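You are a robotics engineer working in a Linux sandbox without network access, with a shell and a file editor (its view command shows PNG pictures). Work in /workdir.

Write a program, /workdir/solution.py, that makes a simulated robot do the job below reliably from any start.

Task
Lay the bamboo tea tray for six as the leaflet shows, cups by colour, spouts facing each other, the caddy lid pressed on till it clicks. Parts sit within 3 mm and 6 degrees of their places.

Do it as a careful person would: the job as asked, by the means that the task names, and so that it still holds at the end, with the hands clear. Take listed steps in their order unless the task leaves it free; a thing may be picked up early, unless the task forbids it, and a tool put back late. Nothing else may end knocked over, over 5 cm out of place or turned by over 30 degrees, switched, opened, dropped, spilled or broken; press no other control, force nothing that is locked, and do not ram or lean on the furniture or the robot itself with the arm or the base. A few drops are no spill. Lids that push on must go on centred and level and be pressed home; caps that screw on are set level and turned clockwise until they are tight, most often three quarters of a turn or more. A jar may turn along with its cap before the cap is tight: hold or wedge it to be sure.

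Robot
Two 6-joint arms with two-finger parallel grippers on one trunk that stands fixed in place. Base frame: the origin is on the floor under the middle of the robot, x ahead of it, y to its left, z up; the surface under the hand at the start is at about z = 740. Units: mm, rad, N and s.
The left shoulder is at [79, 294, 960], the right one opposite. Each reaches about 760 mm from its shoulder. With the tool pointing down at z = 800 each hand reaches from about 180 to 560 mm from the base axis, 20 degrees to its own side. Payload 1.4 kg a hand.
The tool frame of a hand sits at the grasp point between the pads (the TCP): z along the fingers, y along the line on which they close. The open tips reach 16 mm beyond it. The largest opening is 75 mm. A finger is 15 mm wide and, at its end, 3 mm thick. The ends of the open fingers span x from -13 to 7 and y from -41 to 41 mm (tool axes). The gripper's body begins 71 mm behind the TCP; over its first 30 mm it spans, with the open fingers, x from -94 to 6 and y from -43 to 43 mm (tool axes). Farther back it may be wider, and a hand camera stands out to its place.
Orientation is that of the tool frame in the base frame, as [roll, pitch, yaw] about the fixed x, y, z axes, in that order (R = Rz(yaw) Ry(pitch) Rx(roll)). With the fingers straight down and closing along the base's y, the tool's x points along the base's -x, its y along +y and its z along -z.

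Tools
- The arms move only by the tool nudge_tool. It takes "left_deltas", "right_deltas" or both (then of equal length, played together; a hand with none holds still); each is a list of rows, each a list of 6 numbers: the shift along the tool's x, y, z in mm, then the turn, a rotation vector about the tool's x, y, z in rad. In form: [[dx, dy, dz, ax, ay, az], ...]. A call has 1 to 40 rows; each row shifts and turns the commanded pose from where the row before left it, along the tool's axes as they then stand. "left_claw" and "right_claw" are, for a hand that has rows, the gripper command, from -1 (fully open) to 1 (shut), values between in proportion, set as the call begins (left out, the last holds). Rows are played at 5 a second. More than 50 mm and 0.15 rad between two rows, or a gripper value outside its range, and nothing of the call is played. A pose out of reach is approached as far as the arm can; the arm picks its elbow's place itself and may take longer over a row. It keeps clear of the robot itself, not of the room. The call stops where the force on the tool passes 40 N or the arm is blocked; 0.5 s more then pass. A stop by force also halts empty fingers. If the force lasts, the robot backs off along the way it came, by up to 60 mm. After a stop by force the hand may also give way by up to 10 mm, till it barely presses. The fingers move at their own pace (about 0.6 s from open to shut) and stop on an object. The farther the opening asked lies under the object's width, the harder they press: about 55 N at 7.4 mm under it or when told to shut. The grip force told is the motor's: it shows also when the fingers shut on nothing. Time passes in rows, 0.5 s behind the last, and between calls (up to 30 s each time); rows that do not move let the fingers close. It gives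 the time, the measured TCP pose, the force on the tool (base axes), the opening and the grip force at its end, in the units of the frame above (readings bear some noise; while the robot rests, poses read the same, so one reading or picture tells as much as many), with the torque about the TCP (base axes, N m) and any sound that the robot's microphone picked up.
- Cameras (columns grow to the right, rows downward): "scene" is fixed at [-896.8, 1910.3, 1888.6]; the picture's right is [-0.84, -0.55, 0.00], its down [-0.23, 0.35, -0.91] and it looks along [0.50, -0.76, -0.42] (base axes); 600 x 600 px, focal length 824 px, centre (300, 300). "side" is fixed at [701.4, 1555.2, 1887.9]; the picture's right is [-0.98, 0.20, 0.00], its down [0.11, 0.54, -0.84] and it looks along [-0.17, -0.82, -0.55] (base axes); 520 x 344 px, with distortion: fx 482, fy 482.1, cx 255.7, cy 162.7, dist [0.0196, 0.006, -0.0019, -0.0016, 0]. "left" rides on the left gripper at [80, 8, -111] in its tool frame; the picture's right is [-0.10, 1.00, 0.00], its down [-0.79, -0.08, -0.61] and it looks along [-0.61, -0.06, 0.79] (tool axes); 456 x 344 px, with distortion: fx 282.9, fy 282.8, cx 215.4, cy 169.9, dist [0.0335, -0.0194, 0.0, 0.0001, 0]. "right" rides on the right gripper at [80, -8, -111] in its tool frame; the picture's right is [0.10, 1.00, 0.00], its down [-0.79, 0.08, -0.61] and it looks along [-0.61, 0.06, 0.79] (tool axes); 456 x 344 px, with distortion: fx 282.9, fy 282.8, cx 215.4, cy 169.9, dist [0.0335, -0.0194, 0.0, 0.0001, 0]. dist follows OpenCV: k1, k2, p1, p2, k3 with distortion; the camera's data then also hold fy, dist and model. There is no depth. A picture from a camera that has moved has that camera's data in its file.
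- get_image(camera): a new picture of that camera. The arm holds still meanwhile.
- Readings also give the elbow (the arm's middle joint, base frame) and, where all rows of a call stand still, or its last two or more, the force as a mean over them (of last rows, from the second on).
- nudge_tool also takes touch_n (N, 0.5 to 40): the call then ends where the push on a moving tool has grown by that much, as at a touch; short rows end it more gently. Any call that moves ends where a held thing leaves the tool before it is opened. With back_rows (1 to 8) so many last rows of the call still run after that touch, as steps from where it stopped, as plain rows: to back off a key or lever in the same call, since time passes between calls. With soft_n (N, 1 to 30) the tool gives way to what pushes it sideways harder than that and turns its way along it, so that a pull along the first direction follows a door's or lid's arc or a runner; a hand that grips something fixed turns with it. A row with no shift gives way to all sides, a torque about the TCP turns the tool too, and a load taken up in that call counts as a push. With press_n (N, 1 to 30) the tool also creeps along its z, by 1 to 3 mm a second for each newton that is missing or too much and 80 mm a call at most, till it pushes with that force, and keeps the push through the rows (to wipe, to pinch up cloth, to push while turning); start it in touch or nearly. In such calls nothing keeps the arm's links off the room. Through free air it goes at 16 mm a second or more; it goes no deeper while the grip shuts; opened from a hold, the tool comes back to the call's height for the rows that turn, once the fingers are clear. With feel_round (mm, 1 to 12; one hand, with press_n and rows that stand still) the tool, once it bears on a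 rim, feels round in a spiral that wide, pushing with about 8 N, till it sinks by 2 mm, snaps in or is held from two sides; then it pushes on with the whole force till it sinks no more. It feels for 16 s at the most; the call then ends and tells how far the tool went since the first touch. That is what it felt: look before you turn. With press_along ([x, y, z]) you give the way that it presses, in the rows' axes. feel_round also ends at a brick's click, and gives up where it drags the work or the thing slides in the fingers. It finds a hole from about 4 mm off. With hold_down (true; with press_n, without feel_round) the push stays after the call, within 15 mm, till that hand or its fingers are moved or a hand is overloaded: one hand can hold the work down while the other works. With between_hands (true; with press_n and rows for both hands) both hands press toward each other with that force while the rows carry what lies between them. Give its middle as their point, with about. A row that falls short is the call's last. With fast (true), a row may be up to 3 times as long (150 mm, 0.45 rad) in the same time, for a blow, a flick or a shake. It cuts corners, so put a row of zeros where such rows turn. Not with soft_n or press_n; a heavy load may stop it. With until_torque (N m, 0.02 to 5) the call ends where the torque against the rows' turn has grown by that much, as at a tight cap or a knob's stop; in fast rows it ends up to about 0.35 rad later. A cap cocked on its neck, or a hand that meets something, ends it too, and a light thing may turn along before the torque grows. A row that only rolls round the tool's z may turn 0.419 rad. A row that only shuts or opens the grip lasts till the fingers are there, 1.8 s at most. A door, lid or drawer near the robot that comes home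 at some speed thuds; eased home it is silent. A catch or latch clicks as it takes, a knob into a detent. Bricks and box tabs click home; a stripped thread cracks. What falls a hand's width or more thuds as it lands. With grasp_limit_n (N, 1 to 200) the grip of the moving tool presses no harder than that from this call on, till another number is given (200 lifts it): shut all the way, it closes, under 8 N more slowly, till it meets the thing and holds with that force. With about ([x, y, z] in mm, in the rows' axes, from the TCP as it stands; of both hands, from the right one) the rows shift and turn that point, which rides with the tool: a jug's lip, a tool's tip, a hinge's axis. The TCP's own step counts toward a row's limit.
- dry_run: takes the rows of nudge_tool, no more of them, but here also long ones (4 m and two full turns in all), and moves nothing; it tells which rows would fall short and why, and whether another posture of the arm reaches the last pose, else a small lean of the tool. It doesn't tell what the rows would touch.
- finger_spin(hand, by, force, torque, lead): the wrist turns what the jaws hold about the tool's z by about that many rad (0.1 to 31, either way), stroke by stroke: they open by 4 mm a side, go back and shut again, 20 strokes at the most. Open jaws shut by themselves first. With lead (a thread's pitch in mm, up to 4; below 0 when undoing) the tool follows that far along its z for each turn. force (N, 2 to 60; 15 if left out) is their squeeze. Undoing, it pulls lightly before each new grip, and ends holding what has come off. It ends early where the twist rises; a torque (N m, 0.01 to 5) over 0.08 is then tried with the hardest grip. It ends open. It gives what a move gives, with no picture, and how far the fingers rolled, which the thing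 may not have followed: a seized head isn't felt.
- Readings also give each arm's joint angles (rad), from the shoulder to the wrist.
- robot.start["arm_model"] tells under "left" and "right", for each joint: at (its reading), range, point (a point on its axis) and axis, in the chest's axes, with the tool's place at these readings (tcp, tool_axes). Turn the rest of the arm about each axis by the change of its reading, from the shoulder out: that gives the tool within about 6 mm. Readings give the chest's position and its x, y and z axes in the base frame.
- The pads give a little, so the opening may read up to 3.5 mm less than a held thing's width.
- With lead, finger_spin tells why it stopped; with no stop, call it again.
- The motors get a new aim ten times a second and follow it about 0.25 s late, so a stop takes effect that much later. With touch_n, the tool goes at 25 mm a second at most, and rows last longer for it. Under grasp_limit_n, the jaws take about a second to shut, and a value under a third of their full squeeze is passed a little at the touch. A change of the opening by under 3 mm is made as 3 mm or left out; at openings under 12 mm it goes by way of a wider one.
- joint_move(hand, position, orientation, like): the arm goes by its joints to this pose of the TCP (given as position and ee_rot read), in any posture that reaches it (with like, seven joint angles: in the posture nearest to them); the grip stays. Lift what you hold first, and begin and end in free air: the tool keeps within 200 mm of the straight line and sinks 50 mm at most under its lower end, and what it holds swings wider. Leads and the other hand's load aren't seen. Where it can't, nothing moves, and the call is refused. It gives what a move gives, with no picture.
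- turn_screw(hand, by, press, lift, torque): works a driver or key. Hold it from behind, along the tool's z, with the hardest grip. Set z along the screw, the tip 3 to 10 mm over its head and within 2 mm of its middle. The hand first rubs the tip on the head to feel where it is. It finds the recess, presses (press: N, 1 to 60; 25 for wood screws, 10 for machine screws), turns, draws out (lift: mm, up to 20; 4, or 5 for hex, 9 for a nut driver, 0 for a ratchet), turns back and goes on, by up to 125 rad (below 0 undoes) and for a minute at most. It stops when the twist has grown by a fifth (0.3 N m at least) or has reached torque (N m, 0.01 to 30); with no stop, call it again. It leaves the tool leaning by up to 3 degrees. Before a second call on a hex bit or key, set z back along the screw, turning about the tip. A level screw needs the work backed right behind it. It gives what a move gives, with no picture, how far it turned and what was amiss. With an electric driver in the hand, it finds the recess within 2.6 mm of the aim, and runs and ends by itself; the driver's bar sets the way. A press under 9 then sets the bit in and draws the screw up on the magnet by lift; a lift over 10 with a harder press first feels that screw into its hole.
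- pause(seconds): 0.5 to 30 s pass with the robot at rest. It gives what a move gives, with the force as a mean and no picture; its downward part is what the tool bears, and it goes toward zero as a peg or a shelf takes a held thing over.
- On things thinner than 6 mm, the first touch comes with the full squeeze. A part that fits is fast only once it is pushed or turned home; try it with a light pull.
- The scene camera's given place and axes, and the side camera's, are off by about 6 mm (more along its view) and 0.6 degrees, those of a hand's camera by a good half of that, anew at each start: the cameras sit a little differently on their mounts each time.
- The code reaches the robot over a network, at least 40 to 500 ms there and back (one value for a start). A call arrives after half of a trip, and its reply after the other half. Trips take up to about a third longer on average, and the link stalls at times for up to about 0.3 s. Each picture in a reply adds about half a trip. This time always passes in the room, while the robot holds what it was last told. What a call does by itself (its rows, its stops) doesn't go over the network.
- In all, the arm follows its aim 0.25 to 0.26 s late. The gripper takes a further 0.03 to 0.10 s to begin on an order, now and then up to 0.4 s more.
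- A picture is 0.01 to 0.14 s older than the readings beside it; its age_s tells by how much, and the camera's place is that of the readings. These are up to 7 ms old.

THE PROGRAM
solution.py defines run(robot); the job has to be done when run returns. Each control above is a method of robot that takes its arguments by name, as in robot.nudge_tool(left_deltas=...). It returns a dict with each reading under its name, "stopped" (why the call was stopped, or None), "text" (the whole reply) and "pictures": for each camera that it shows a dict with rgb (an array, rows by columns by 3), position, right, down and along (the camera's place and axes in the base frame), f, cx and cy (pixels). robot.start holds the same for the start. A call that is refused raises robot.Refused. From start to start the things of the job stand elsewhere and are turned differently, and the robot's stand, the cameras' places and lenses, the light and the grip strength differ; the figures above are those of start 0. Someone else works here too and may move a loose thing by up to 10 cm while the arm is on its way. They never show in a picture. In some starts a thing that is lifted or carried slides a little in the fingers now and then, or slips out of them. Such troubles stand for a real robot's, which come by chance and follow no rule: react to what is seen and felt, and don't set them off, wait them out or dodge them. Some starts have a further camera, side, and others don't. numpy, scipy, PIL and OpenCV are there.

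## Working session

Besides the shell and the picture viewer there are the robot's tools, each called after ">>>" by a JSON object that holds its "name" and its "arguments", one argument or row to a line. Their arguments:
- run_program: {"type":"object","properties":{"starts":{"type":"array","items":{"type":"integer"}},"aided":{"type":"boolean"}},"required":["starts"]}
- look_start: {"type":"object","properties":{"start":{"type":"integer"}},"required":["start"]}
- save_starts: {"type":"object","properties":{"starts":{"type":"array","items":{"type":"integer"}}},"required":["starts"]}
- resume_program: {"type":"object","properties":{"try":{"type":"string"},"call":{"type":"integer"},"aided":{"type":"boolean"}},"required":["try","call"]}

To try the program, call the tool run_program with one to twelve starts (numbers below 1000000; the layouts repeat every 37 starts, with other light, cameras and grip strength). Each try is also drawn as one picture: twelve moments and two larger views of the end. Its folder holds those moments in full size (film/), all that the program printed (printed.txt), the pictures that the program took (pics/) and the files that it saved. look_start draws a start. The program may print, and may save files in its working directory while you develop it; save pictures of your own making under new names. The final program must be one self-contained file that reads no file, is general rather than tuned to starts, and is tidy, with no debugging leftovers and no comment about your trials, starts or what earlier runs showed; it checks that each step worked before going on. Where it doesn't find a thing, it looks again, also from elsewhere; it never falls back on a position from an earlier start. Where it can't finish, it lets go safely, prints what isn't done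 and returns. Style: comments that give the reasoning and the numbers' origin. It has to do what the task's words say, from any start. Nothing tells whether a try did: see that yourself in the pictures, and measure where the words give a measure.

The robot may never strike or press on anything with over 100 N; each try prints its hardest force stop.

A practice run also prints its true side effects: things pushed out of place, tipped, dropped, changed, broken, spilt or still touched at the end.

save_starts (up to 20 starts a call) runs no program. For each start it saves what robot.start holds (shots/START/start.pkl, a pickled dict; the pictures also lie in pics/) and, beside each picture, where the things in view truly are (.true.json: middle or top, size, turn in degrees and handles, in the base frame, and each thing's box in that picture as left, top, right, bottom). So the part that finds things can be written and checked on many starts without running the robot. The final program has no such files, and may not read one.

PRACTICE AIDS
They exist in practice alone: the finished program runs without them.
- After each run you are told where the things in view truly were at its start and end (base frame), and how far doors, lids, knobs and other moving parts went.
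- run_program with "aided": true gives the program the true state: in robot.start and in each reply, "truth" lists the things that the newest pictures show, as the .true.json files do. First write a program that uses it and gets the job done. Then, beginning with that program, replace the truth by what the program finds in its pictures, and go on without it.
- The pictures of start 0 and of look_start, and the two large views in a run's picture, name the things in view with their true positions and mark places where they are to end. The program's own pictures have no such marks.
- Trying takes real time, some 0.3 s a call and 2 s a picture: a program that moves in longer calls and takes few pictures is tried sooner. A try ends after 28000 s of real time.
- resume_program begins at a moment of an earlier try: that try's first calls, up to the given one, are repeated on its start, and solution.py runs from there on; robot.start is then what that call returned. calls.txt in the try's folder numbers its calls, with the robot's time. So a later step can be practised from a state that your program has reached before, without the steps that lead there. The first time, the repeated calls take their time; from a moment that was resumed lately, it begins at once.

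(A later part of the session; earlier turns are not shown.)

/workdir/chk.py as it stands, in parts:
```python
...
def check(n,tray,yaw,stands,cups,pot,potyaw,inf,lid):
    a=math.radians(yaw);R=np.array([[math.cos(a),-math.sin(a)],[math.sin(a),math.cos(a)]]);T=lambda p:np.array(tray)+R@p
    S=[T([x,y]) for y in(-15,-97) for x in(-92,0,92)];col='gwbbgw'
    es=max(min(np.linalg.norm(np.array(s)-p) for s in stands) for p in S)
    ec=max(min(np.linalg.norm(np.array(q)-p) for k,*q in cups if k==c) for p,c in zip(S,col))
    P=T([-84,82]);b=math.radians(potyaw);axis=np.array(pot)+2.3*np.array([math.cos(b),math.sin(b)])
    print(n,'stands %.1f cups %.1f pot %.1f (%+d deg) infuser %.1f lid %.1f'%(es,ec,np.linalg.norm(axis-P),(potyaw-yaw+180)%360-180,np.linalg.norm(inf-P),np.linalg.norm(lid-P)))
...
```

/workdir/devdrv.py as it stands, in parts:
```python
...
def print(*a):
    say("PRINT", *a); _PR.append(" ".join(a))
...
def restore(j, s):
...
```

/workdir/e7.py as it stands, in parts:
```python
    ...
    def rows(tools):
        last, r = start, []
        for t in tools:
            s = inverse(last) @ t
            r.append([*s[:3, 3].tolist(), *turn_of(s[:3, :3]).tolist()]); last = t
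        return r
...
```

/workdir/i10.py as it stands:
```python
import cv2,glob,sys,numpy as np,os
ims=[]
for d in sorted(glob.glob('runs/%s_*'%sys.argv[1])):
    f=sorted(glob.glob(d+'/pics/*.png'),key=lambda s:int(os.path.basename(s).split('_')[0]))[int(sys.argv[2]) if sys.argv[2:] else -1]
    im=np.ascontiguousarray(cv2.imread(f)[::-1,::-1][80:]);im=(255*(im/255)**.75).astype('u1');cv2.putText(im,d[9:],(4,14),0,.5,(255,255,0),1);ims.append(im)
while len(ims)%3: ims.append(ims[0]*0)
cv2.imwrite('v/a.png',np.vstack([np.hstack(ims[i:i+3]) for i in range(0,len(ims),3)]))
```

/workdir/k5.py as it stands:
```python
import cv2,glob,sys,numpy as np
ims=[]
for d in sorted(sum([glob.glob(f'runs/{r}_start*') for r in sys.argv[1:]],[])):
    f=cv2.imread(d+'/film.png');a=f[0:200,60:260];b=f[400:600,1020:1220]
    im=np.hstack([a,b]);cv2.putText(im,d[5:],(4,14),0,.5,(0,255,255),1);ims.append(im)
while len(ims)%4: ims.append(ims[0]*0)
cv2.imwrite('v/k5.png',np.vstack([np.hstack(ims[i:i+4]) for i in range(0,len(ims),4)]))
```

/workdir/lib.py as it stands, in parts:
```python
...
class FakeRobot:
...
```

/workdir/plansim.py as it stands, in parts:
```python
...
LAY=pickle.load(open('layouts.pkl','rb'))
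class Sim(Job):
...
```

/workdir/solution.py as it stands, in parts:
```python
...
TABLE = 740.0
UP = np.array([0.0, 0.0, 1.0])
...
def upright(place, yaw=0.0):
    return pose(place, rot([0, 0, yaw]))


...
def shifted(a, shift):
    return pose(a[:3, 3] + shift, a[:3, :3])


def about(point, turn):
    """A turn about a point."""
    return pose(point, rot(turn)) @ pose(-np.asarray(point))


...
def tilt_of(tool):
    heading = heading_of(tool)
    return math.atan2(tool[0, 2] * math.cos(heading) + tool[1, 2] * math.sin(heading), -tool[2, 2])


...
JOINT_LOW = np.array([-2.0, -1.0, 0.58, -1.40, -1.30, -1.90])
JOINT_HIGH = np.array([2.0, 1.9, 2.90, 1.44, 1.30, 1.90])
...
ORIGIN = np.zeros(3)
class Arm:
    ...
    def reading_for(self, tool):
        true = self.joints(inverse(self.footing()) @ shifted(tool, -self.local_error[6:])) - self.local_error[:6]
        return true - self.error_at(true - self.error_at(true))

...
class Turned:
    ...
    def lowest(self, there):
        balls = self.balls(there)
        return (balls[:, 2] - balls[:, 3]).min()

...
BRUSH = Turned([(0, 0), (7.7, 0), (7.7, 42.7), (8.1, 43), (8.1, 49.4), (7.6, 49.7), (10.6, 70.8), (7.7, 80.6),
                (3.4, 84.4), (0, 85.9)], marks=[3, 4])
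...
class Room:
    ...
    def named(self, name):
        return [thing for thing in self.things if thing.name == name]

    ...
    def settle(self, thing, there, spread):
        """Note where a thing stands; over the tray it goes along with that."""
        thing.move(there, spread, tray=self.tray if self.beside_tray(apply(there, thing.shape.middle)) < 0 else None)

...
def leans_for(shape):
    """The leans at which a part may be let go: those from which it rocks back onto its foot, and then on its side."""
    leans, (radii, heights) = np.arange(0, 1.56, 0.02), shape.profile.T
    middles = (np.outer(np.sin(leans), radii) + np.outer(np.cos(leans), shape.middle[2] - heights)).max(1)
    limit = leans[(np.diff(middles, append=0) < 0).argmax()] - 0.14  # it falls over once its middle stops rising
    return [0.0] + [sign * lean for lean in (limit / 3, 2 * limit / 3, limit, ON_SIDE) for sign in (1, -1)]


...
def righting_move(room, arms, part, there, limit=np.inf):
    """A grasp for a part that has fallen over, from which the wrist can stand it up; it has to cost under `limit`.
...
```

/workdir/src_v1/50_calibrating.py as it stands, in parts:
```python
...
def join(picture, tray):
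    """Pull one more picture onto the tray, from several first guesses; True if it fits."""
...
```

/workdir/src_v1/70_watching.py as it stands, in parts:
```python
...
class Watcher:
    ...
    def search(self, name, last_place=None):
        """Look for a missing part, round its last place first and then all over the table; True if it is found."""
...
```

```bash
cd /workdir; sed -n 1932,1947p solution.py; grep -n "^IN_HAND\|IN_HAND =" solution.py; sed -n 1072,1086p solution.py; head -20 rep.py; cat > m4.py <<'E'
from plansim import *
j=Sim(FakeRobot());restore(j,pickle.loads(pickle.dumps(LAY[16])));room=j.room
print(room.near,room.right,room.left)
b=room.named('brush')[0]
room.things=[t for t in room.things if t is b or t.name in('tray','holder')]
for (x,y,h) in [(274,-407,-0.33),(268,-405,-0.33),(280,-407,-0.2),(280,-407,-0.45),(262,-400,-0.33),(290,-415,-0.33)]:
  for pitch in (1.57,1.5):
    there=upright([x,y,TABLE+9],h)@about(ORIGIN,[0,pitch,0]);there=shifted(there,(TABLE-b.shape.lowest(there))*UP)
    room.settle(b,there,LYING);t=time.time();m=righting_move(room,j.arms,b,there)
    print(x,y,h,pitch,'%.1f'%m.cost,m.arm and (m.arm.name,round(tilt_of(m.grasp),2),m.arm.reading_for(m.grasp).round(2)),'%.1fs'%(time.time()-t),flush=True)
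print(JOINT_LOW,JOINT_HIGH,leans_for(BRUSH))
E
timeout 100 python3 m4.py
```

```text
    def look(self, arm, focus=None, judging=True):
        """Take a picture and bring up to date where the hand is, how it holds its part, and all in view.

        Only the `focus` is followed if it has moved by more than a few mm. Other things are
        then put in doubt, unless not `judging` because an unknown thing may be hiding them."""
        picture, scene, tray, held = self.picture(arm), self.room.things, self.room.tray, arm.holds
        slack, verdicts = picture.slack, {}
        slack.value, slack.spread = arm.local_error.copy(), AT_WORK
        if held:
            verdicts[held] = borne_out([picture], held, scene) > SURE or refit_held(picture, held, scene)
        in_view = [thing for thing in scene if not thing.hand and len(picture.outline(thing, scene)[0]) >= 12]
        take_bearings(picture, in_view, scene)
        if focus:
            spread = np.maximum(focus.error.spread, ON_TABLE if lean_of(focus.pose()) < FALLEN else 0)
            verdicts[focus] = refit([picture], focus, scene, spread, [pose()] + [pose(6 * way) for way in circle(4)])
        in_view = [thing for thing in in_view + [held] if thing and verdicts.get(thing, True)]
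1068:IN_HAND = LYING = (2, 2, 2, 0.03, 0.03, 0.05)
SURE, PRESENT, ABSENT = 0.7, 0.42, 0.33


def borne_out(pictures, thing, scene):
    found, total = support(pictures, thing, scene)
    return found / max(total, 15)


def refit(pictures, thing, scene, spread, guesses, reaches=COARSE[1:], slacks=()):
    """Fit a thing by itself from several first guesses, and keep the result if the pictures bear it out.

    The guesses are moves in its own frame, the likeliest first; a later one has to fit clearly better."""
    rest, error, best = thing.rest, thing.error, (-np.inf, 0, None, [])
    for guess in guesses:
        thing.put(rest @ small(error.value) @ guess, spread)
# development: rebuild a job's state at a logged look
from lib import *
_src=open('/workdir/devdrv.py').read();exec(_src[_src.index('def snap(j)'):_src.index('def _wrap(')]);_T={'n':0,'t':0}
class Run:
    def __init__(s,name):
        s.dir=glob.glob(f'/workdir/runs/{name}')[0];s.L=pickle.load(open(s.dir+'/log.pkl','rb'))
        s.looks={e['after']['n']:e for e in s.L if e['kind']=='look' and 'after' in e}
        calls=[int(l.split()[0]) for l in open(s.dir+'/calls.txt') if 'get_image' in l]
        fs=sorted((f for f in glob.glob(s.dir+'/pics/*.json') if '/000_' not in f and 'true' not in f),key=lambda f:int(os.path.basename(f).split('_')[0]))
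        s.files=dict(zip(calls,fs))
    def data(s,n):
        d=json.load(open(s.files[n]));d['rgb']=np.ascontiguousarray(cv2.imread(s.files[n][:-4]+'png')[:,:,::-1]);return d
    def job(s,n,when='after'):
        j=Job(FakeRobot());e=s.looks[n];restore(j,pickle.loads(pickle.dumps(e[when])));a=j.arms[e['arm']=='right']
        j.picture=lambda arm:Picture(arm,s.data(n));p=j.picture(a);p.slack.value=a.local_error.copy()
        return j,a,p,(None if e['focus'] is None else j.room.things[e['focus']])
    def show(s,n,k=1.0,**kw):
        j,a,p,f=s.job(n);im=draw(p,j.room.things,j.room.things,k=k,**kw);cv2.putText(im,str(n),(4,14),0,.5,(255,255,0),1);return im
282.0 -514.0 416.0
274 -407 -0.33 1.57 6.0 ('right', -0.57, array([-0.37,  1.04,  1.46,  1.23, -0.14,  0.07])) 0.3s
274 -407 -0.33 1.5 5.2 ('right', -0.5, array([-0.41,  0.97,  1.55,  1.14, -0.05, -0.04])) 0.1s
268 -405 -0.33 1.57 5.6 ('right', -0.57, array([-0.41,  1.02,  1.5 ,  1.21, -0.05, -0.04])) 0.1s
268 -405 -0.33 1.5 4.9 ('right', -0.5, array([-0.42,  0.95,  1.59,  1.12, -0.05, -0.04])) 0.1s
280 -407 -0.2 1.57 5.0 ('right', -0.57, array([-0.35,  1.05,  1.44,  1.24, -0.09, -0.1 ])) 0.1s
280 -407 -0.2 1.5 4.5 ('right', -0.5, array([-0.36,  0.98,  1.53,  1.15, -0.08, -0.11])) 0.1s
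280 -407 -0.45 1.57 7.9 ('right', -0.57, array([-0.42,  1.03,  1.48,  1.23, -0.1 ,  0.13])) 0.1s
280 -407 -0.45 1.5 6.9 ('right', -0.5, array([-0.41,  0.96,  1.57,  1.14, -0.1 ,  0.13])) 0.1s
262 -400 -0.33 1.57 5.0 ('right', -0.57, array([-0.41,  1.  ,  1.55,  1.18, -0.05, -0.03])) 0.1s
262 -400 -0.33 1.5 4.5 ('right', -0.5, array([-0.41,  0.93,  1.63,  1.1 , -0.05, -0.04])) 0.1s
290 -415 -0.33 1.57 6.9 ('right', -0.57, array([-0.38,  1.06,  1.41,  1.26, -0.14,  0.06])) 0.1s
290 -415 -0.33 1.5 5.8 ('right', -0.5, array([-0.38,  1.02,  1.43,  1.2 , -0.14,  0.06])) 0.1s
[-2.   -1.    0.58 -1.4  -1.3  -1.9 ] [2.   1.9  2.9  1.44 1.3  1.9 ] [0.0, np.float64(0.013333333333333327), np.float64(-0.013333333333333327), np.float64(0.026666666666666655), np.float64(-0.026666666666666655), np.float64(0.03999999999999998), np.float64(-0.03999999999999998), 1.55, -1.55]
```

```bash
cd /workdir; cat > m5.py <<'E'
import glob,re,sys,os
tot=0
for f in sorted(glob.glob('runs/0[2-4]*/dev.txt')):
    L=open(f).read().split('\n');on=False;rows=[]
    for l in L:
        m=re.search(r'grip 0 -> ([\d.]+)',l)
        if m:
            w=float(m.group(1))
            if not on and 14.8<w<19.5: on=True;rows=[]
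        if on:
            m=re.search(r'held\[([^\]]*)\]\[([^\]]*)\] sup (\d+)/(\d+)',l)
            if m:
                r=[float(x) for x in m.group(2).split()];t=[float(x) for x in m.group(1).split()]
                rows.append(('%.0f'%((r[0]**2+r[1]**2)**.5),'%.2f'%(int(m.group(3))/max(1,int(m.group(4))))))
            if 'lower' in l: rows.append(('|',''))
            if re.search(r'grip [1-9]\d* ->',l):
                on=False;tot+=1
                big=any(a!='|' and float(a)>=4 for a,b in rows);low=any(a!='|' and float(b)<=.7 for a,b in rows)
                if big or low: print(f[5:-8],'BIG' if big else '   ',' '.join(a+('/'+b[1:] if b else '') for a,b in rows)[:210])
print(tot)
E
python3 m5.py | tail -60
```

```text
026_start10 BIG 1/.72 7/.70 0/.67 0/.67 0/.67 | 1/.71
026_start11 BIG 6/.86 0/.86 |
026_start4 BIG 0/.72 0/.76 0/.69 2/.73 7/.81 1/.83 |
026_start4 BIG 9/.74 1/.68 0/.63 0/.68 0/.66 | 0/.74 0/.70 | | 0/.76 0/.70 | 0/.70 1/.71 1/.69 0/.72 | 0/.70 0/.74 | 0/.71
026_start5     0/.67 1/.66 2/.76 0/.78 0/.76 | 0/.73 1/.78 0/.82 0/.82 0/.82 0/.80 | 0/.81
026_start6     2/.65 1/.63 1/.67 2/.81 0/.80 0/.85 0/.83 | 0/.77
026_start7     1/.74 1/.78 1/.71 0/.72 0/.69 | 0/.72 1/.73 0/.72 0/.71 | 0/.78 1/.80 1/.77 0/.73 1/.78 0/.82 0/.82 | 1/.75
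026_start8     1/.68 1/.68 2/.71 1/.81 0/.81 0/.81 | 0/.80
026_start9 BIG 1/.70 0/.73 1/.77 1/.69 5/.81 0/.87 |
028_start12 BIG | 1/.72 7/.80 0/.73 1/.79 0/.78 0/.78 | | 0/.60 0/.76 0/.79 | | 1/.64 0/.77 0/.77 0/.77 | | 0/.59 0/.78 | | 0/.62 0/.75 0/.78 0/.76 | | 14/.66
030_start18 BIG 7/.84 0/.81 | |
030_start18     0/.70 2/.80 0/.82 0/.80 0/.82 0/.84 | 0/.80
030_start19 BIG 1/.71 0/.70 5/.81 0/.79 0/.79 0/.89 | |
030_start19     1/.67 0/.68 2/.73 0/.75 0/.75 0/.76 | 0/.73
030_start20 BIG 0/.71 0/.75 0/.72 5/.73 0/.73 12/.80 0/.82 | |
030_start20     1/.72 0/.72 1/.68 1/.69 | | 1/.72
030_start22 BIG 0/.73 0/.84 1/.77 0/.73 1/.73 1/.71 | | 24/.68 9/.72 1/.76 1/.72 0/.70 0/.70 | 1/.69 1/.71 0/.72 | 0/.68 0/.72 0/.72 0/.70 | 0/.70 0/.75 0/.72 0/.73 | 0/.72 0/.75 0/.75 | 0/.69 0/.72 0/.73 | 8/.78 0/.74 7/.72 1
030_start23     1/.74 0/.76 0/.74 0/.74 0/.73 0/.76 0/.73 | 0/.74 0/.74 0/.76 | 0/.72 0/.74 1/.75 0/.77 0/.73 1/.77 0/.75 | 0/.77 0/.77 0/.72 0/.71 | | 0/.69 0/.76 0/.70 | 1/.74
030_start4 BIG 0/.68 0/.71 6/.77 1/.82 0/.84 0/.82 0/.82 0/.81 0/.79 0/.84 0/.81 0/.82 0/.85 0/.82 1/.84 0/.82 0/.77 0/.82 0/.82 1/.81 | |
030_start4 BIG 7/.86 0/.78 | |
030_start4     1/.67 2/.76 0/.80 0/.78 0/.76 0/.76 | 1/.76
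031_start39     0/.20 | |
031_start42     0/.68 0/.70 0/.70 0/.70 0/.73 | | 0/.80 2/.82 0/.78 0/.82 | 0/.84 0/.85 | 0/.84 0/.80 0/.80 | 0/.82 0/.84 | 0/.84 0/.82 | 0/.71
031_start53 BIG 1/.89 0/.90 0/.89 0/.86 0/.74 | | 0/.64 15/.77 |
034_start49     1/.67 1/.65 1/.76 0/.74 0/.72 0/.76 0/.76 0/.74 | 1/.72
034_start54     0/.67 1/.67 2/.77 0/.72 0/.75 0/.75 | 1/.83
045_start61     1/.70 | |
60
```

```bash
cd /workdir; cat > m5.py <<'E'
import glob,re,sys,os
tot=0
for f in sorted(glob.glob('runs/0[1-4]*/dev.txt')):
    L=open(f).read().split('\n');on=False;rows=[]
    for i,l in enumerate(L):
        m=re.search(r'grip 0 -> ([\d.]+)',l)
        if m:
            w=float(m.group(1))
            if not on and 14.8<w<19.5: on=True;rows=[];w0=w
        if on:
            m=re.search(r'#(\d+) .*held\[([^\]]*)\]\[([^\]]*)\] sup (\d+)/(\d+)',l)
            if m:
                r=[float(x) for x in m.group(3).split()];t=[float(x) for x in m.group(2).split()]
                rows.append((max(r[:2],key=abs),int(m.group(4))/max(1,int(m.group(5))),m.group(1)))
            if 'lower' in l: rows.append(None)
            if re.search(r'grip [1-9]\d* ->',l):
                on=False
                nxt=next((x for x in L[i:i+8] if 'SITS' in x),'').split('SITS')[-1][:22]
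                tot+=('lid' not in nxt)
                if any(r and abs(r[0])>=3.5 for r in rows): print(f[5:-8],w0,nxt,':',' '.join('|' if not r else ('#%s:'%r[2] if abs(r[0])>=3.5 else '')+'%.0f/%.0f'%(r[0],100*r[1]) for r in rows)[:170])
print(tot)
E
python3 m5.py | tail -50
```

```text
012_start1 17.8  : 0/63 0/57 #294:-10/52 #297:-12/49 2/47 2/42 #306:-9/46 1/49
015_start2 17.8  : 1/71 0/77 -0/74 0/79 -1/72 0/71 -0/69 -0/64 #518:-12/69 -0/74 0/16 -0/16 0/18 -0/18
015_start3 17.6  : -1/63 0/67 -1/70 -1/70 #265:-9/55 1/67 -0/66 0/16 0/14 0/16 0/11
015_start4 17.3  : -0/72 -0/70 -1/73 2/61 #262:-11/64 1/75 0/72 0/9 0/11 -0/11 -0/11
015_start5 17.8  : -2/75 0/71 1/72 0/70 #202:-11/75 -0/72 -0/22 -0/20 0/22 0/17
019_start0 17.4  brush True [-0.  -0.1 : -1/78 1/73 #413:-5/76 -0/73 0/76 -0/76 0/73 | -0/74
019_start1 17.5  : #282:-6/87 0/87 |
026_start10 17.6  brush True [0.3 0.2 0 : -1/72 #345:-7/70 0/67 0/67 -0/67 | 1/71
026_start11 17.8  : #381:-6/86 0/86 |
026_start4 17.7  : 0/72 -0/76 0/69 2/73 #464:-7/81 -1/83 |
026_start4 17.0  brush True [-0.2 -0.  : #497:-9/74 1/68 0/63 0/68 0/66 | -0/74 0/70 | | -0/76 0/70 | 0/70 1/71 0/69 -0/72 | 0/70 0/74 | -0/71
026_start9 17.6  : -1/70 0/73 -0/77 0/69 #323:-5/81 0/87 |
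028_start12 17.0  brush True [ 0.2 -0.1 : | 1/72 #699:-7/80 -0/73 0/79 -0/78 0/78 | | 0/60 -0/76 0/79 | | -1/64 0/77 -0/77 -0/77 | | -0/59 0/78 | | -0/62 0/75 -0/78 -0/76 | | #764:14/66
030_start18 17.8  : #387:-7/84 0/81 | |
030_start19 17.4  : -1/71 0/70 #354:-5/81 0/79 0/79 -0/89 | |
030_start20 17.4  : 0/71 -0/75 0/72 #324:5/73 -0/73 #328:-12/80 -0/82 | |
030_start22 17.1  : -0/73 -0/84 1/77 0/73 -1/73 0/71 | | #333:24/68 #336:-9/72 -1/76 -1/72 -0/70 -0/70 | -1/69 -1/71 -0/72 | 0/68 0/72 -0/72 0/70 | 0/70 -0/75 0/72 0/73 | -0/72 0/75 0/75 | -
030_start4 17.3  : -0/68 -0/71 #373:-6/77 -1/82 -0/84 -0/82 0/82 0/81 -0/79 0/84 -0/81 -0/82 -0/85 0/82 -1/84 0/82 0/77 -0/82 0/82 -1/81 | |
030_start4 17.7  : #599:-7/86 0/78 | |
031_start53 16.6  : -0/89 0/90 0/89 0/86 0/74 | | 0/64 #543:15/77 |
80
```

```bash
cd /workdir; md5sum solution.py final_v2.py; pgrep -af "plansim|m4.py"
```

```text
784bc26d052e5ac640ed76b5b2deab70  solution.py
784bc26d052e5ac640ed76b5b2deab70  final_v2.py
```

>>> {"name": "run_program", "arguments": {
  "starts": [1000,1001,1002,1003,1004,1005]
}}

```text
start 1000: the program ran to its end; ended at 1324 s after 673 calls; force stops 0; side effects: none; picture: runs/047_start1000/film.png
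truly, at the start (base frame, mm): bamboo tea tray middle [375.0, -55.0, 759.0], turned -90.0 degrees; cup stand middle [257.0, 140.0, 748.0], turned -86.0 degrees; green tea cup middle [300.0, -342.0, 758.0], turned 6.0 degrees; cup stand middle [259.0, -262.0, 748.0], turned -102.0 degrees; white tea cup middle [338.0, 241.0, 758.0], turned -71.0 degrees; cup stand middle [356.0, 151.0, 748.0], turned -81.0 degrees; blue tea cup middle [427.0, -345.0, 758.0], turned -88.0 degrees; cup stand middle [401.0, -266.0, 748.0], turned -108.0 degrees; blue tea cup middle [419.0, 245.0, 758.0], turned -96.0 degrees; cup stand middle [486.0, 352.0, 748.0], turned 5.0 degrees; green tea cup middle [194.0, -343.0, 758.0], turned -81.0 degrees; cup stand middle [485.0, -455.0, 748.0], turned 123.0 degrees; white tea cup middle [242.0, 238.0, 758.0], turned -112.0 degrees; clay teapot middle [681.0, 243.0, 771.0], turned -163.0 degrees; tea infuser middle [266.0, 324.0, 762.0], turned 128.0 degrees; teapot lid middle [477.0, 149.0, 755.0], turned 47.0 degrees
truly, at the end (base frame, mm): bamboo tea tray middle [375.0, -55.0, 759.0], turned -90.0 degrees; cup stand middle [278.0, 36.0, 764.0], turned -123.0 degrees; green tea cup middle [360.0, 37.0, 786.0], turned 75.0 degrees; cup stand middle [278.0, -148.0, 764.0], turned -80.0 degrees; white tea cup middle [278.0, -149.0, 786.0], turned -105.0 degrees; cup stand middle [360.0, 36.0, 764.0], turned -48.0 degrees; blue tea cup middle [360.0, -148.0, 786.0], turned -101.0 degrees; cup stand middle [360.0, -148.0, 764.0], turned -122.0 degrees; blue tea cup middle [278.0, 36.0, 786.0], turned -135.0 degrees; cup stand middle [361.0, -56.0, 764.0], turned -42.0 degrees; green tea cup middle [278.0, -56.0, 786.0], turned 3.0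 degrees; cup stand middle [277.0, -56.0, 764.0], turned 146.0 degrees; white tea cup middle [361.0, -56.0, 786.0], turned -165.0 degrees; clay teapot middle [457.0, 31.0, 787.0], turned -90.0 degrees; tea infuser middle [458.0, 29.0, 798.0], turned 41.0 degrees; teapot lid middle [457.0, 28.0, 829.0], turned 26.0 degrees
Trying again, as the pitcher is not where it was.
The tray is laid.

start 1001: the program ran to its end; ended at 1215 s after 649 calls; force stops 0; side effects: none; picture: runs/047_start1001/film.png
truly, at the start (base frame, mm): bamboo tea tray middle [452.0, -16.0, 759.0], turned -89.0 degrees; cup stand middle [387.0, 189.0, 748.0], turned -106.0 degrees; green tea cup middle [408.0, -306.0, 758.0], turned -157.0 degrees; cup stand middle [389.0, -222.0, 748.0], turned -65.0 degrees; white tea cup middle [445.0, 297.0, 758.0], turned 36.0 degrees; cup stand middle [689.0, 294.0, 748.0], turned 114.0 degrees; blue tea cup middle [484.0, -326.0, 758.0], turned -90.0 degrees; cup stand middle [569.0, -388.0, 748.0], turned 152.0 degrees; blue tea cup middle [529.0, 415.0, 758.0], turned -50.0 degrees; cup stand middle [490.0, 202.0, 748.0], turned -80.0 degrees; green tea cup middle [286.0, -237.0, 758.0], turned -59.0 degrees; cup stand middle [496.0, -227.0, 748.0], turned -100.0 degrees; white tea cup middle [293.0, 303.0, 758.0], turned -117.0 degrees; clay teapot middle [393.0, 383.0, 771.0], turned 0.0 degrees; tea infuser middle [290.0, 402.0, 762.0], turned -35.0 degrees; teapot lid middle [585.0, 200.0, 755.0], turned 10.0 degrees
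truly, at the end (base frame, mm): bamboo tea tray middle [452.0, -16.0, 759.0], turned -89.0 degrees; cup stand middle [354.0, 74.0, 764.0], turned -113.0 degrees; green tea cup middle [437.0, 77.0, 786.0], turned -105.0 degrees; cup stand middle [356.0, -111.0, 764.0], turned -43.0 degrees; white tea cup middle [357.0, -111.0, 786.0], turned -7.0 degrees; cup stand middle [437.0, 76.0, 764.0], turned 85.0 degrees; blue tea cup middle [439.0, -109.0, 786.0], turned -110.0 degrees; cup stand middle [439.0, -109.0, 764.0], turned 137.0 degrees; blue tea cup middle [355.0, 73.0, 786.0], turned -162.0 degrees; cup stand middle [437.0, -17.0, 764.0], turned -118.0 degrees; green tea cup middle [355.0, -18.0, 786.0], turned -36.0 degrees; cup stand middle [355.0, -18.0, 764.0], turned -60.0 degrees; white tea cup middle [438.0, -17.0, 786.0], turned 154.0 degrees; clay teapot middle [533.0, 71.0, 787.0], turned -89.0 degrees; tea infuser middle [534.0, 68.0, 798.0], turned -159.0 degrees; teapot lid middle [534.0, 68.0, 829.0], turned 0.0 degrees
The tray is laid.

start 1002: the program ran to its end; ended at 1415 s after 754 calls; force stops 0; side effects: none; picture: runs/047_start1002/film.png
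truly, at the start (base frame, mm): bamboo tea tray middle [472.0, 9.0, 759.0], turned -88.0 degrees; cup stand middle [344.0, 220.0, 748.0], turned -95.0 degrees; green tea cup middle [426.0, -326.0, 758.0], turned -84.0 degrees; cup stand middle [326.0, -189.0, 748.0], turned 91.0 degrees; white tea cup middle [436.0, 299.0, 758.0], turned 41.0 degrees; cup stand middle [651.0, 239.0, 748.0], turned 100.0 degrees; blue tea cup middle [504.0, -310.0, 758.0], turned -63.0 degrees; cup stand middle [456.0, -199.0, 748.0], turned -105.0 degrees; blue tea cup middle [603.0, 413.0, 758.0], turned 166.0 degrees; cup stand middle [477.0, 219.0, 748.0], turned -91.0 degrees; green tea cup middle [345.0, -305.0, 758.0], turned -126.0 degrees; cup stand middle [648.0, -351.0, 748.0], turned 24.0 degrees; white tea cup middle [330.0, 307.0, 758.0], turned 32.0 degrees; clay teapot middle [466.0, 394.0, 771.0], turned 15.0 degrees; tea infuser middle [348.0, 392.0, 762.0], turned -83.0 degrees; teapot lid middle [666.0, 138.0, 755.0], turned -76.0 degrees
truly, at the end (base frame, mm): bamboo tea tray middle [472.0, 9.0, 759.0], turned -88.0 degrees; cup stand middle [373.0, 97.0, 764.0], turned -95.0 degrees; green tea cup middle [456.0, 101.0, 786.0], turned -37.0 degrees; cup stand middle [376.0, 6.0, 764.0], turned 71.0 degrees; white tea cup middle [458.0, 7.0, 786.0], turned 6.0 degrees; cup stand middle [455.0, 100.0, 764.0], turned 86.0 degrees; blue tea cup middle [461.0, -85.0, 786.0], turned -83.0 degrees; cup stand middle [379.0, -87.0, 764.0], turned -73.0 degrees; blue tea cup middle [373.0, 96.0, 786.0], turned 116.0 degrees; cup stand middle [457.0, 7.0, 764.0], turned -107.0 degrees; green tea cup middle [377.0, 6.0, 786.0], turned -87.0 degrees; cup stand middle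 [461.0, -84.0, 764.0], turned 41.0 degrees; white tea cup middle [379.0, -88.0, 786.0], turned -14.0 degrees; clay teapot middle [552.0, 97.0, 787.0], turned -90.0 degrees; tea infuser middle [552.0, 95.0, 798.0], turned -158.0 degrees; teapot lid middle [552.0, 94.0, 829.0], turned -68.0 degrees
Trying again, as the white cup is not where it was.
The tray is laid.

start 1003: the program ran to its end; ended at 1289 s after 698 calls; force stops 0; side effects: none; picture: runs/047_start1003/film.png
truly, at the start (base frame, mm): bamboo tea tray middle [460.0, 6.0, 759.0], turned -94.0 degrees; cup stand middle [284.0, 235.0, 748.0], turned -166.0 degrees; green tea cup middle [415.0, -394.0, 758.0], turned -7.0 degrees; cup stand middle [291.0, -241.0, 748.0], turned -168.0 degrees; white tea cup middle [379.0, 316.0, 758.0], turned -81.0 degrees; cup stand middle [428.0, 225.0, 748.0], turned -79.0 degrees; blue tea cup middle [455.0, -313.0, 758.0], turned -86.0 degrees; cup stand middle [391.0, -224.0, 748.0], turned -92.0 degrees; blue tea cup middle [499.0, 396.0, 758.0], turned 74.0 degrees; cup stand middle [697.0, 321.0, 748.0], turned 49.0 degrees; green tea cup middle [325.0, -322.0, 758.0], turned -93.0 degrees; cup stand middle [472.0, -231.0, 748.0], turned -97.0 degrees; white tea cup middle [287.0, 310.0, 758.0], turned -91.0 degrees; clay teapot middle [366.0, 409.0, 771.0], turned -10.0 degrees; tea infuser middle [455.0, 303.0, 762.0], turned -81.0 degrees; teapot lid middle [552.0, 240.0, 755.0], turned -89.0 degrees
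truly, at the end (base frame, mm): bamboo tea tray middle [460.0, 6.0, 759.0], turned -94.0 degrees; cup stand middle [368.0, 103.0, 764.0], turned -139.0 degrees; green tea cup middle [452.0, 99.0, 786.0], turned 42.0 degrees; cup stand middle [356.0, -80.0, 764.0], turned 166.0 degrees; white tea cup middle [446.0, 5.0, 786.0], turned -123.0 degrees; cup stand middle [451.0, 99.0, 764.0], turned -84.0 degrees; blue tea cup middle [438.0, -86.0, 786.0], turned -112.0 degrees; cup stand middle [446.0, 6.0, 764.0], turned -61.0 degrees; blue tea cup middle [367.0, 103.0, 786.0], turned 32.0 degrees; cup stand middle [439.0, -85.0, 764.0], turned -9.0 degrees; green tea cup middle [363.0, 13.0, 786.0], turned -58.0 degrees; cup stand middle [363.0, 12.0, 764.0], turned -95.0 degrees; white tea cup middle [356.0, -81.0, 786.0], turned 175.0 degrees; clay teapot middle [548.0, 86.0, 787.0], turned -94.0 degrees; tea infuser middle [549.0, 84.0, 798.0], turned -128.0 degrees; teapot lid middle [549.0, 84.0, 829.0], turned -116.0 degrees
Trying again, as the pitcher is not where it was.
The tray is laid.

start 1004: the program ran to its end; ended at 1249 s after 696 calls; force stops 0; side effects: none; picture: runs/047_start1004/film.png
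truly, at the start (base frame, mm): bamboo tea tray middle [375.0, -105.0, 759.0], turned -90.0 degrees; cup stand middle [275.0, 101.0, 748.0], turned -80.0 degrees; green tea cup middle [360.0, -388.0, 758.0], turned 177.0 degrees; cup stand middle [249.0, -328.0, 748.0], turned -4.0 degrees; white tea cup middle [327.0, 174.0, 758.0], turned -91.0 degrees; cup stand middle [369.0, 99.0, 748.0], turned -94.0 degrees; blue tea cup middle [510.0, -498.0, 758.0], turned 90.0 degrees; cup stand middle [345.0, -313.0, 748.0], turned -90.0 degrees; blue tea cup middle [433.0, 190.0, 758.0], turned -83.0 degrees; cup stand middle [580.0, 260.0, 748.0], turned 3.0 degrees; green tea cup middle [241.0, -419.0, 758.0], turned -58.0 degrees; cup stand middle [433.0, -310.0, 748.0], turned -101.0 degrees; white tea cup middle [229.0, 190.0, 758.0], turned -85.0 degrees; clay teapot middle [357.0, 280.0, 771.0], turned 3.0 degrees; tea infuser middle [234.0, 324.0, 762.0], turned -94.0 degrees; teapot lid middle [500.0, 95.0, 755.0], turned -82.0 degrees
truly, at the end (base frame, mm): bamboo tea tray middle [375.0, -105.0, 759.0], turned -90.0 degrees; cup stand middle [277.0, -13.0, 764.0], turned -100.0 degrees; green tea cup middle [360.0, -14.0, 786.0], turned -123.0 degrees; cup stand middle [279.0, -198.0, 764.0], turned 18.0 degrees; white tea cup middle [278.0, -198.0, 786.0], turned -113.0 degrees; cup stand middle [361.0, -106.0, 764.0], turned -74.0 degrees; blue tea cup middle [360.0, -197.0, 786.0], turned 68.0 degrees; cup stand middle [360.0, -198.0, 764.0], turned -51.0 degrees; blue tea cup middle [278.0, -13.0, 786.0], turned -121.0 degrees; cup stand middle [360.0, -14.0, 764.0], turned -19.0 degrees; green tea cup middle [278.0, -106.0, 786.0], turned 9.0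 degrees; cup stand middle [278.0, -105.0, 764.0], turned -55.0 degrees; white tea cup middle [361.0, -107.0, 786.0], turned -122.0 degrees; clay teapot middle [458.0, -19.0, 787.0], turned -91.0 degrees; tea infuser middle [458.0, -22.0, 798.0], turned 177.0 degrees; teapot lid middle [457.0, -22.0, 829.0], turned -97.0 degrees
Trying again, as the stand has shifted in the fingers.
Trying again, as the brush is not where it was.
The tray is laid.

start 1005: the program ran to its end; ended at 1321 s after 671 calls; force stops 0; side effects: none; picture: runs/047_start1005/film.png
truly, at the start (base frame, mm): bamboo tea tray middle [459.0, -114.0, 759.0], turned -91.0 degrees; cup stand middle [263.0, 13.0, 748.0], turned -177.0 degrees; green tea cup middle [434.0, -413.0, 758.0], turned -18.0 degrees; cup stand middle [337.0, -325.0, 748.0], turned 37.0 degrees; white tea cup middle [377.0, 192.0, 758.0], turned -21.0 degrees; cup stand middle [359.0, 97.0, 748.0], turned -82.0 degrees; blue tea cup middle [517.0, -402.0, 758.0], turned 103.0 degrees; cup stand middle [556.0, -478.0, 748.0], turned 2.0 degrees; blue tea cup middle [510.0, 208.0, 758.0], turned -89.0 degrees; cup stand middle [477.0, 133.0, 748.0], turned -100.0 degrees; green tea cup middle [321.0, -405.0, 758.0], turned -90.0 degrees; cup stand middle [482.0, -322.0, 748.0], turned -95.0 degrees; white tea cup middle [287.0, 192.0, 758.0], turned 173.0 degrees; clay teapot middle [384.0, 283.0, 771.0], turned 11.0 degrees; tea infuser middle [608.0, 276.0, 762.0], turned 81.0 degrees; teapot lid middle [569.0, 86.0, 755.0], turned 90.0 degrees
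truly, at the end (base frame, mm): bamboo tea tray middle [459.0, -114.0, 759.0], turned -91.0 degrees; cup stand middle [364.0, -20.0, 764.0], turned 144.0 degrees; green tea cup middle [446.0, -22.0, 786.0], turned 4.0 degrees; cup stand middle [362.0, -113.0, 764.0], turned 36.0 degrees; white tea cup middle [445.0, -116.0, 786.0], turned -53.0 degrees; cup stand middle [445.0, -115.0, 764.0], turned -155.0 degrees; blue tea cup middle [442.0, -206.0, 786.0], turned 95.0 degrees; cup stand middle [441.0, -206.0, 764.0], turned 16.0 degrees; blue tea cup middle [364.0, -21.0, 786.0], turned -120.0 degrees; cup stand middle [446.0, -23.0, 764.0], turned -109.0 degrees; green tea cup middle [363.0, -112.0, 786.0], turned -46.0 degrees; cup stand middle [361.0, -204.0, 764.0], turned -50.0 degrees; white tea cup middle [361.0, -204.0, 786.0], turned 120.0 degrees; clay teapot middle [543.0, -30.0, 787.0], turned -92.0 degrees; tea infuser middle [542.0, -33.0, 798.0], turned 45.0 degrees; teapot lid middle [543.0, -34.0, 829.0], turned 81.0 degrees
The tray is laid.
```

```bash
cd /workdir; cat > chk3.py <<'E'
from chk import check
check(1000,(375,-55),-90,[(278,36),(278,-148),(360,36),(360,-148),(361,-56),(277,-56)],[('g',360,37),('w',278,-149),('b',360,-148),('b',278,36),('g',278,-56),('w',361,-56)],(457,31),-90,(458,29),(457,28))
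check(1001,(452,-16),-89,[(354,74),(356,-111),(437,76),(439,-109),(437,-17),(355,-18)],[('g',437,77),('w',357,-111),('b',439,-109),('b',355,73),('g',355,-18),('w',438,-17)],(533,71),-89,(534,68),(534,68))
check(1002,(472,9),-88,[(373,97),(376,6),(455,100),(379,-87),(457,7),(461,-84)],[('g',456,101),('w',458,7),('b',461,-85),('b',373,96),('g',377,6),('w',379,-88)],(552,97),-90,(552,95),(552,94))
check(1003,(460,6),-94,[(368,103),(356,-80),(451,99),(446,6),(439,-85),(363,12)],[('g',452,99),('w',446,5),('b',438,-86),('b',367,103),('g',363,13),('w',356,-81)],(548,86),-94,(549,84),(549,84))
check(1004,(375,-105),-90,[(277,-13),(279,-198),(361,-106),(360,-198),(360,-14),(278,-105)],[('g',360,-14),('w',278,-198),('b',360,-197),('b',278,-13),('g',278,-106),('w',361,-107)],(458,-19),-91,(458,-22),(457,-22))
check(1005,(459,-114),-91,[(364,-20),(362,-113),(445,-115),(441,-206),(446,-23),(361,-204)],[('g',446,-22),('w',445,-116),('b',442,-206),('b',364,-21),('g',363,-112),('w',361,-204)],(543,-30),-92,(542,-33),(543,-34))
E
python3 chk3.py; python3 i10.py 047; python3 k5.py 046 047; md5sum solution.py final_v2.py
```

```text
1000 stands 1.4 cups 2.0 pot 0.3 (+0 deg) infuser 1.0 lid 1.0
1001 stands 1.6 cups 2.1 pot 0.9 (+0 deg) infuser 2.0 lid 2.0
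1002 stands 1.5 cups 2.3 pot 1.5 (-2 deg) infuser 1.3 lid 2.1
1003 stands 2.3 cups 3.1 pot 0.4 (+0 deg) infuser 1.3 lid 1.3
1004 stands 1.4 cups 2.2 pot 1.0 (-1 deg) infuser 1.4 lid 1.0
1005 stands 1.6 cups 2.5 pot 1.0 (-1 deg) infuser 1.6 lid 2.6
784bc26d052e5ac640ed76b5b2deab70  solution.py
784bc26d052e5ac640ed76b5b2deab70  final_v2.py
```

View /workdir/v/a.png

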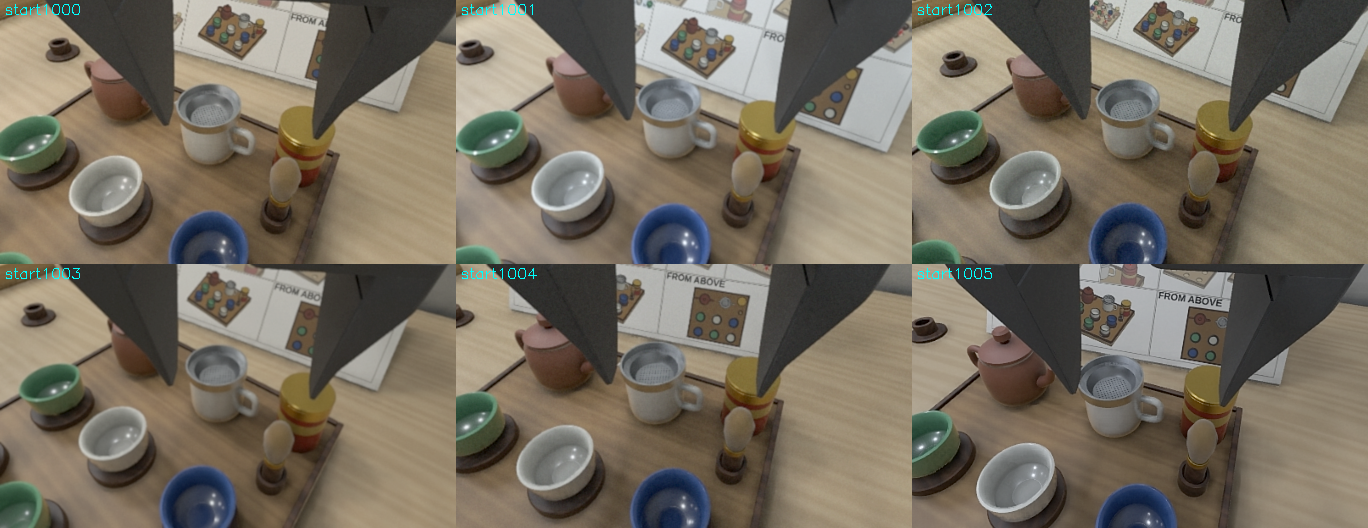

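View /workdir/v/k5.png

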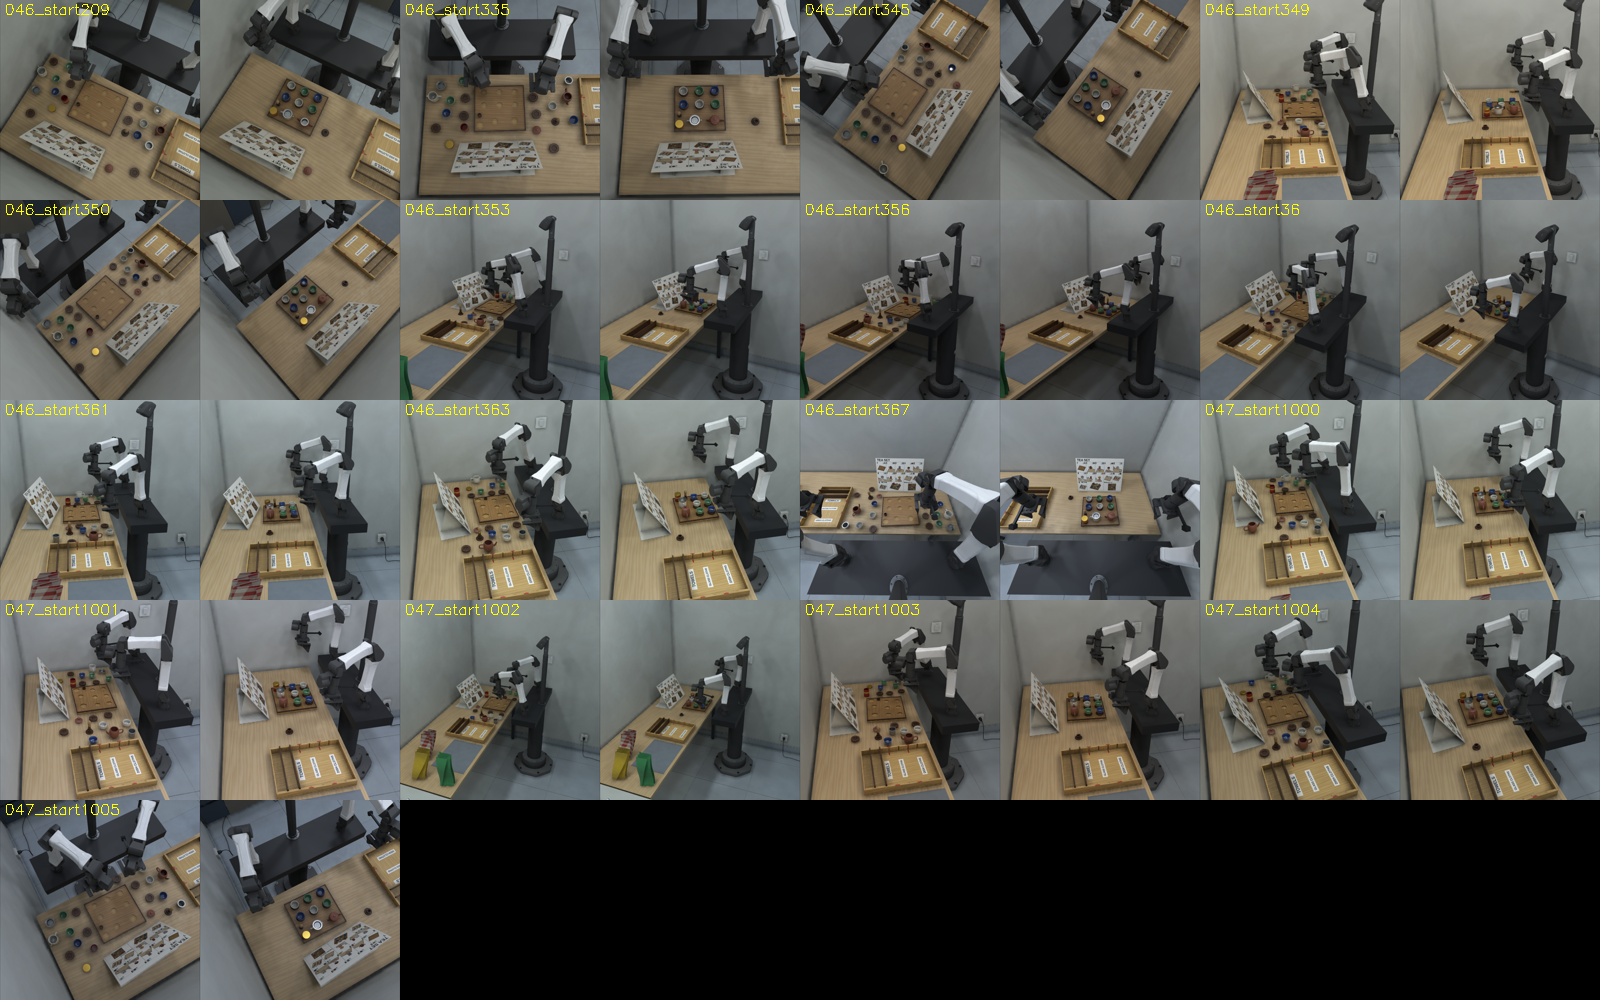

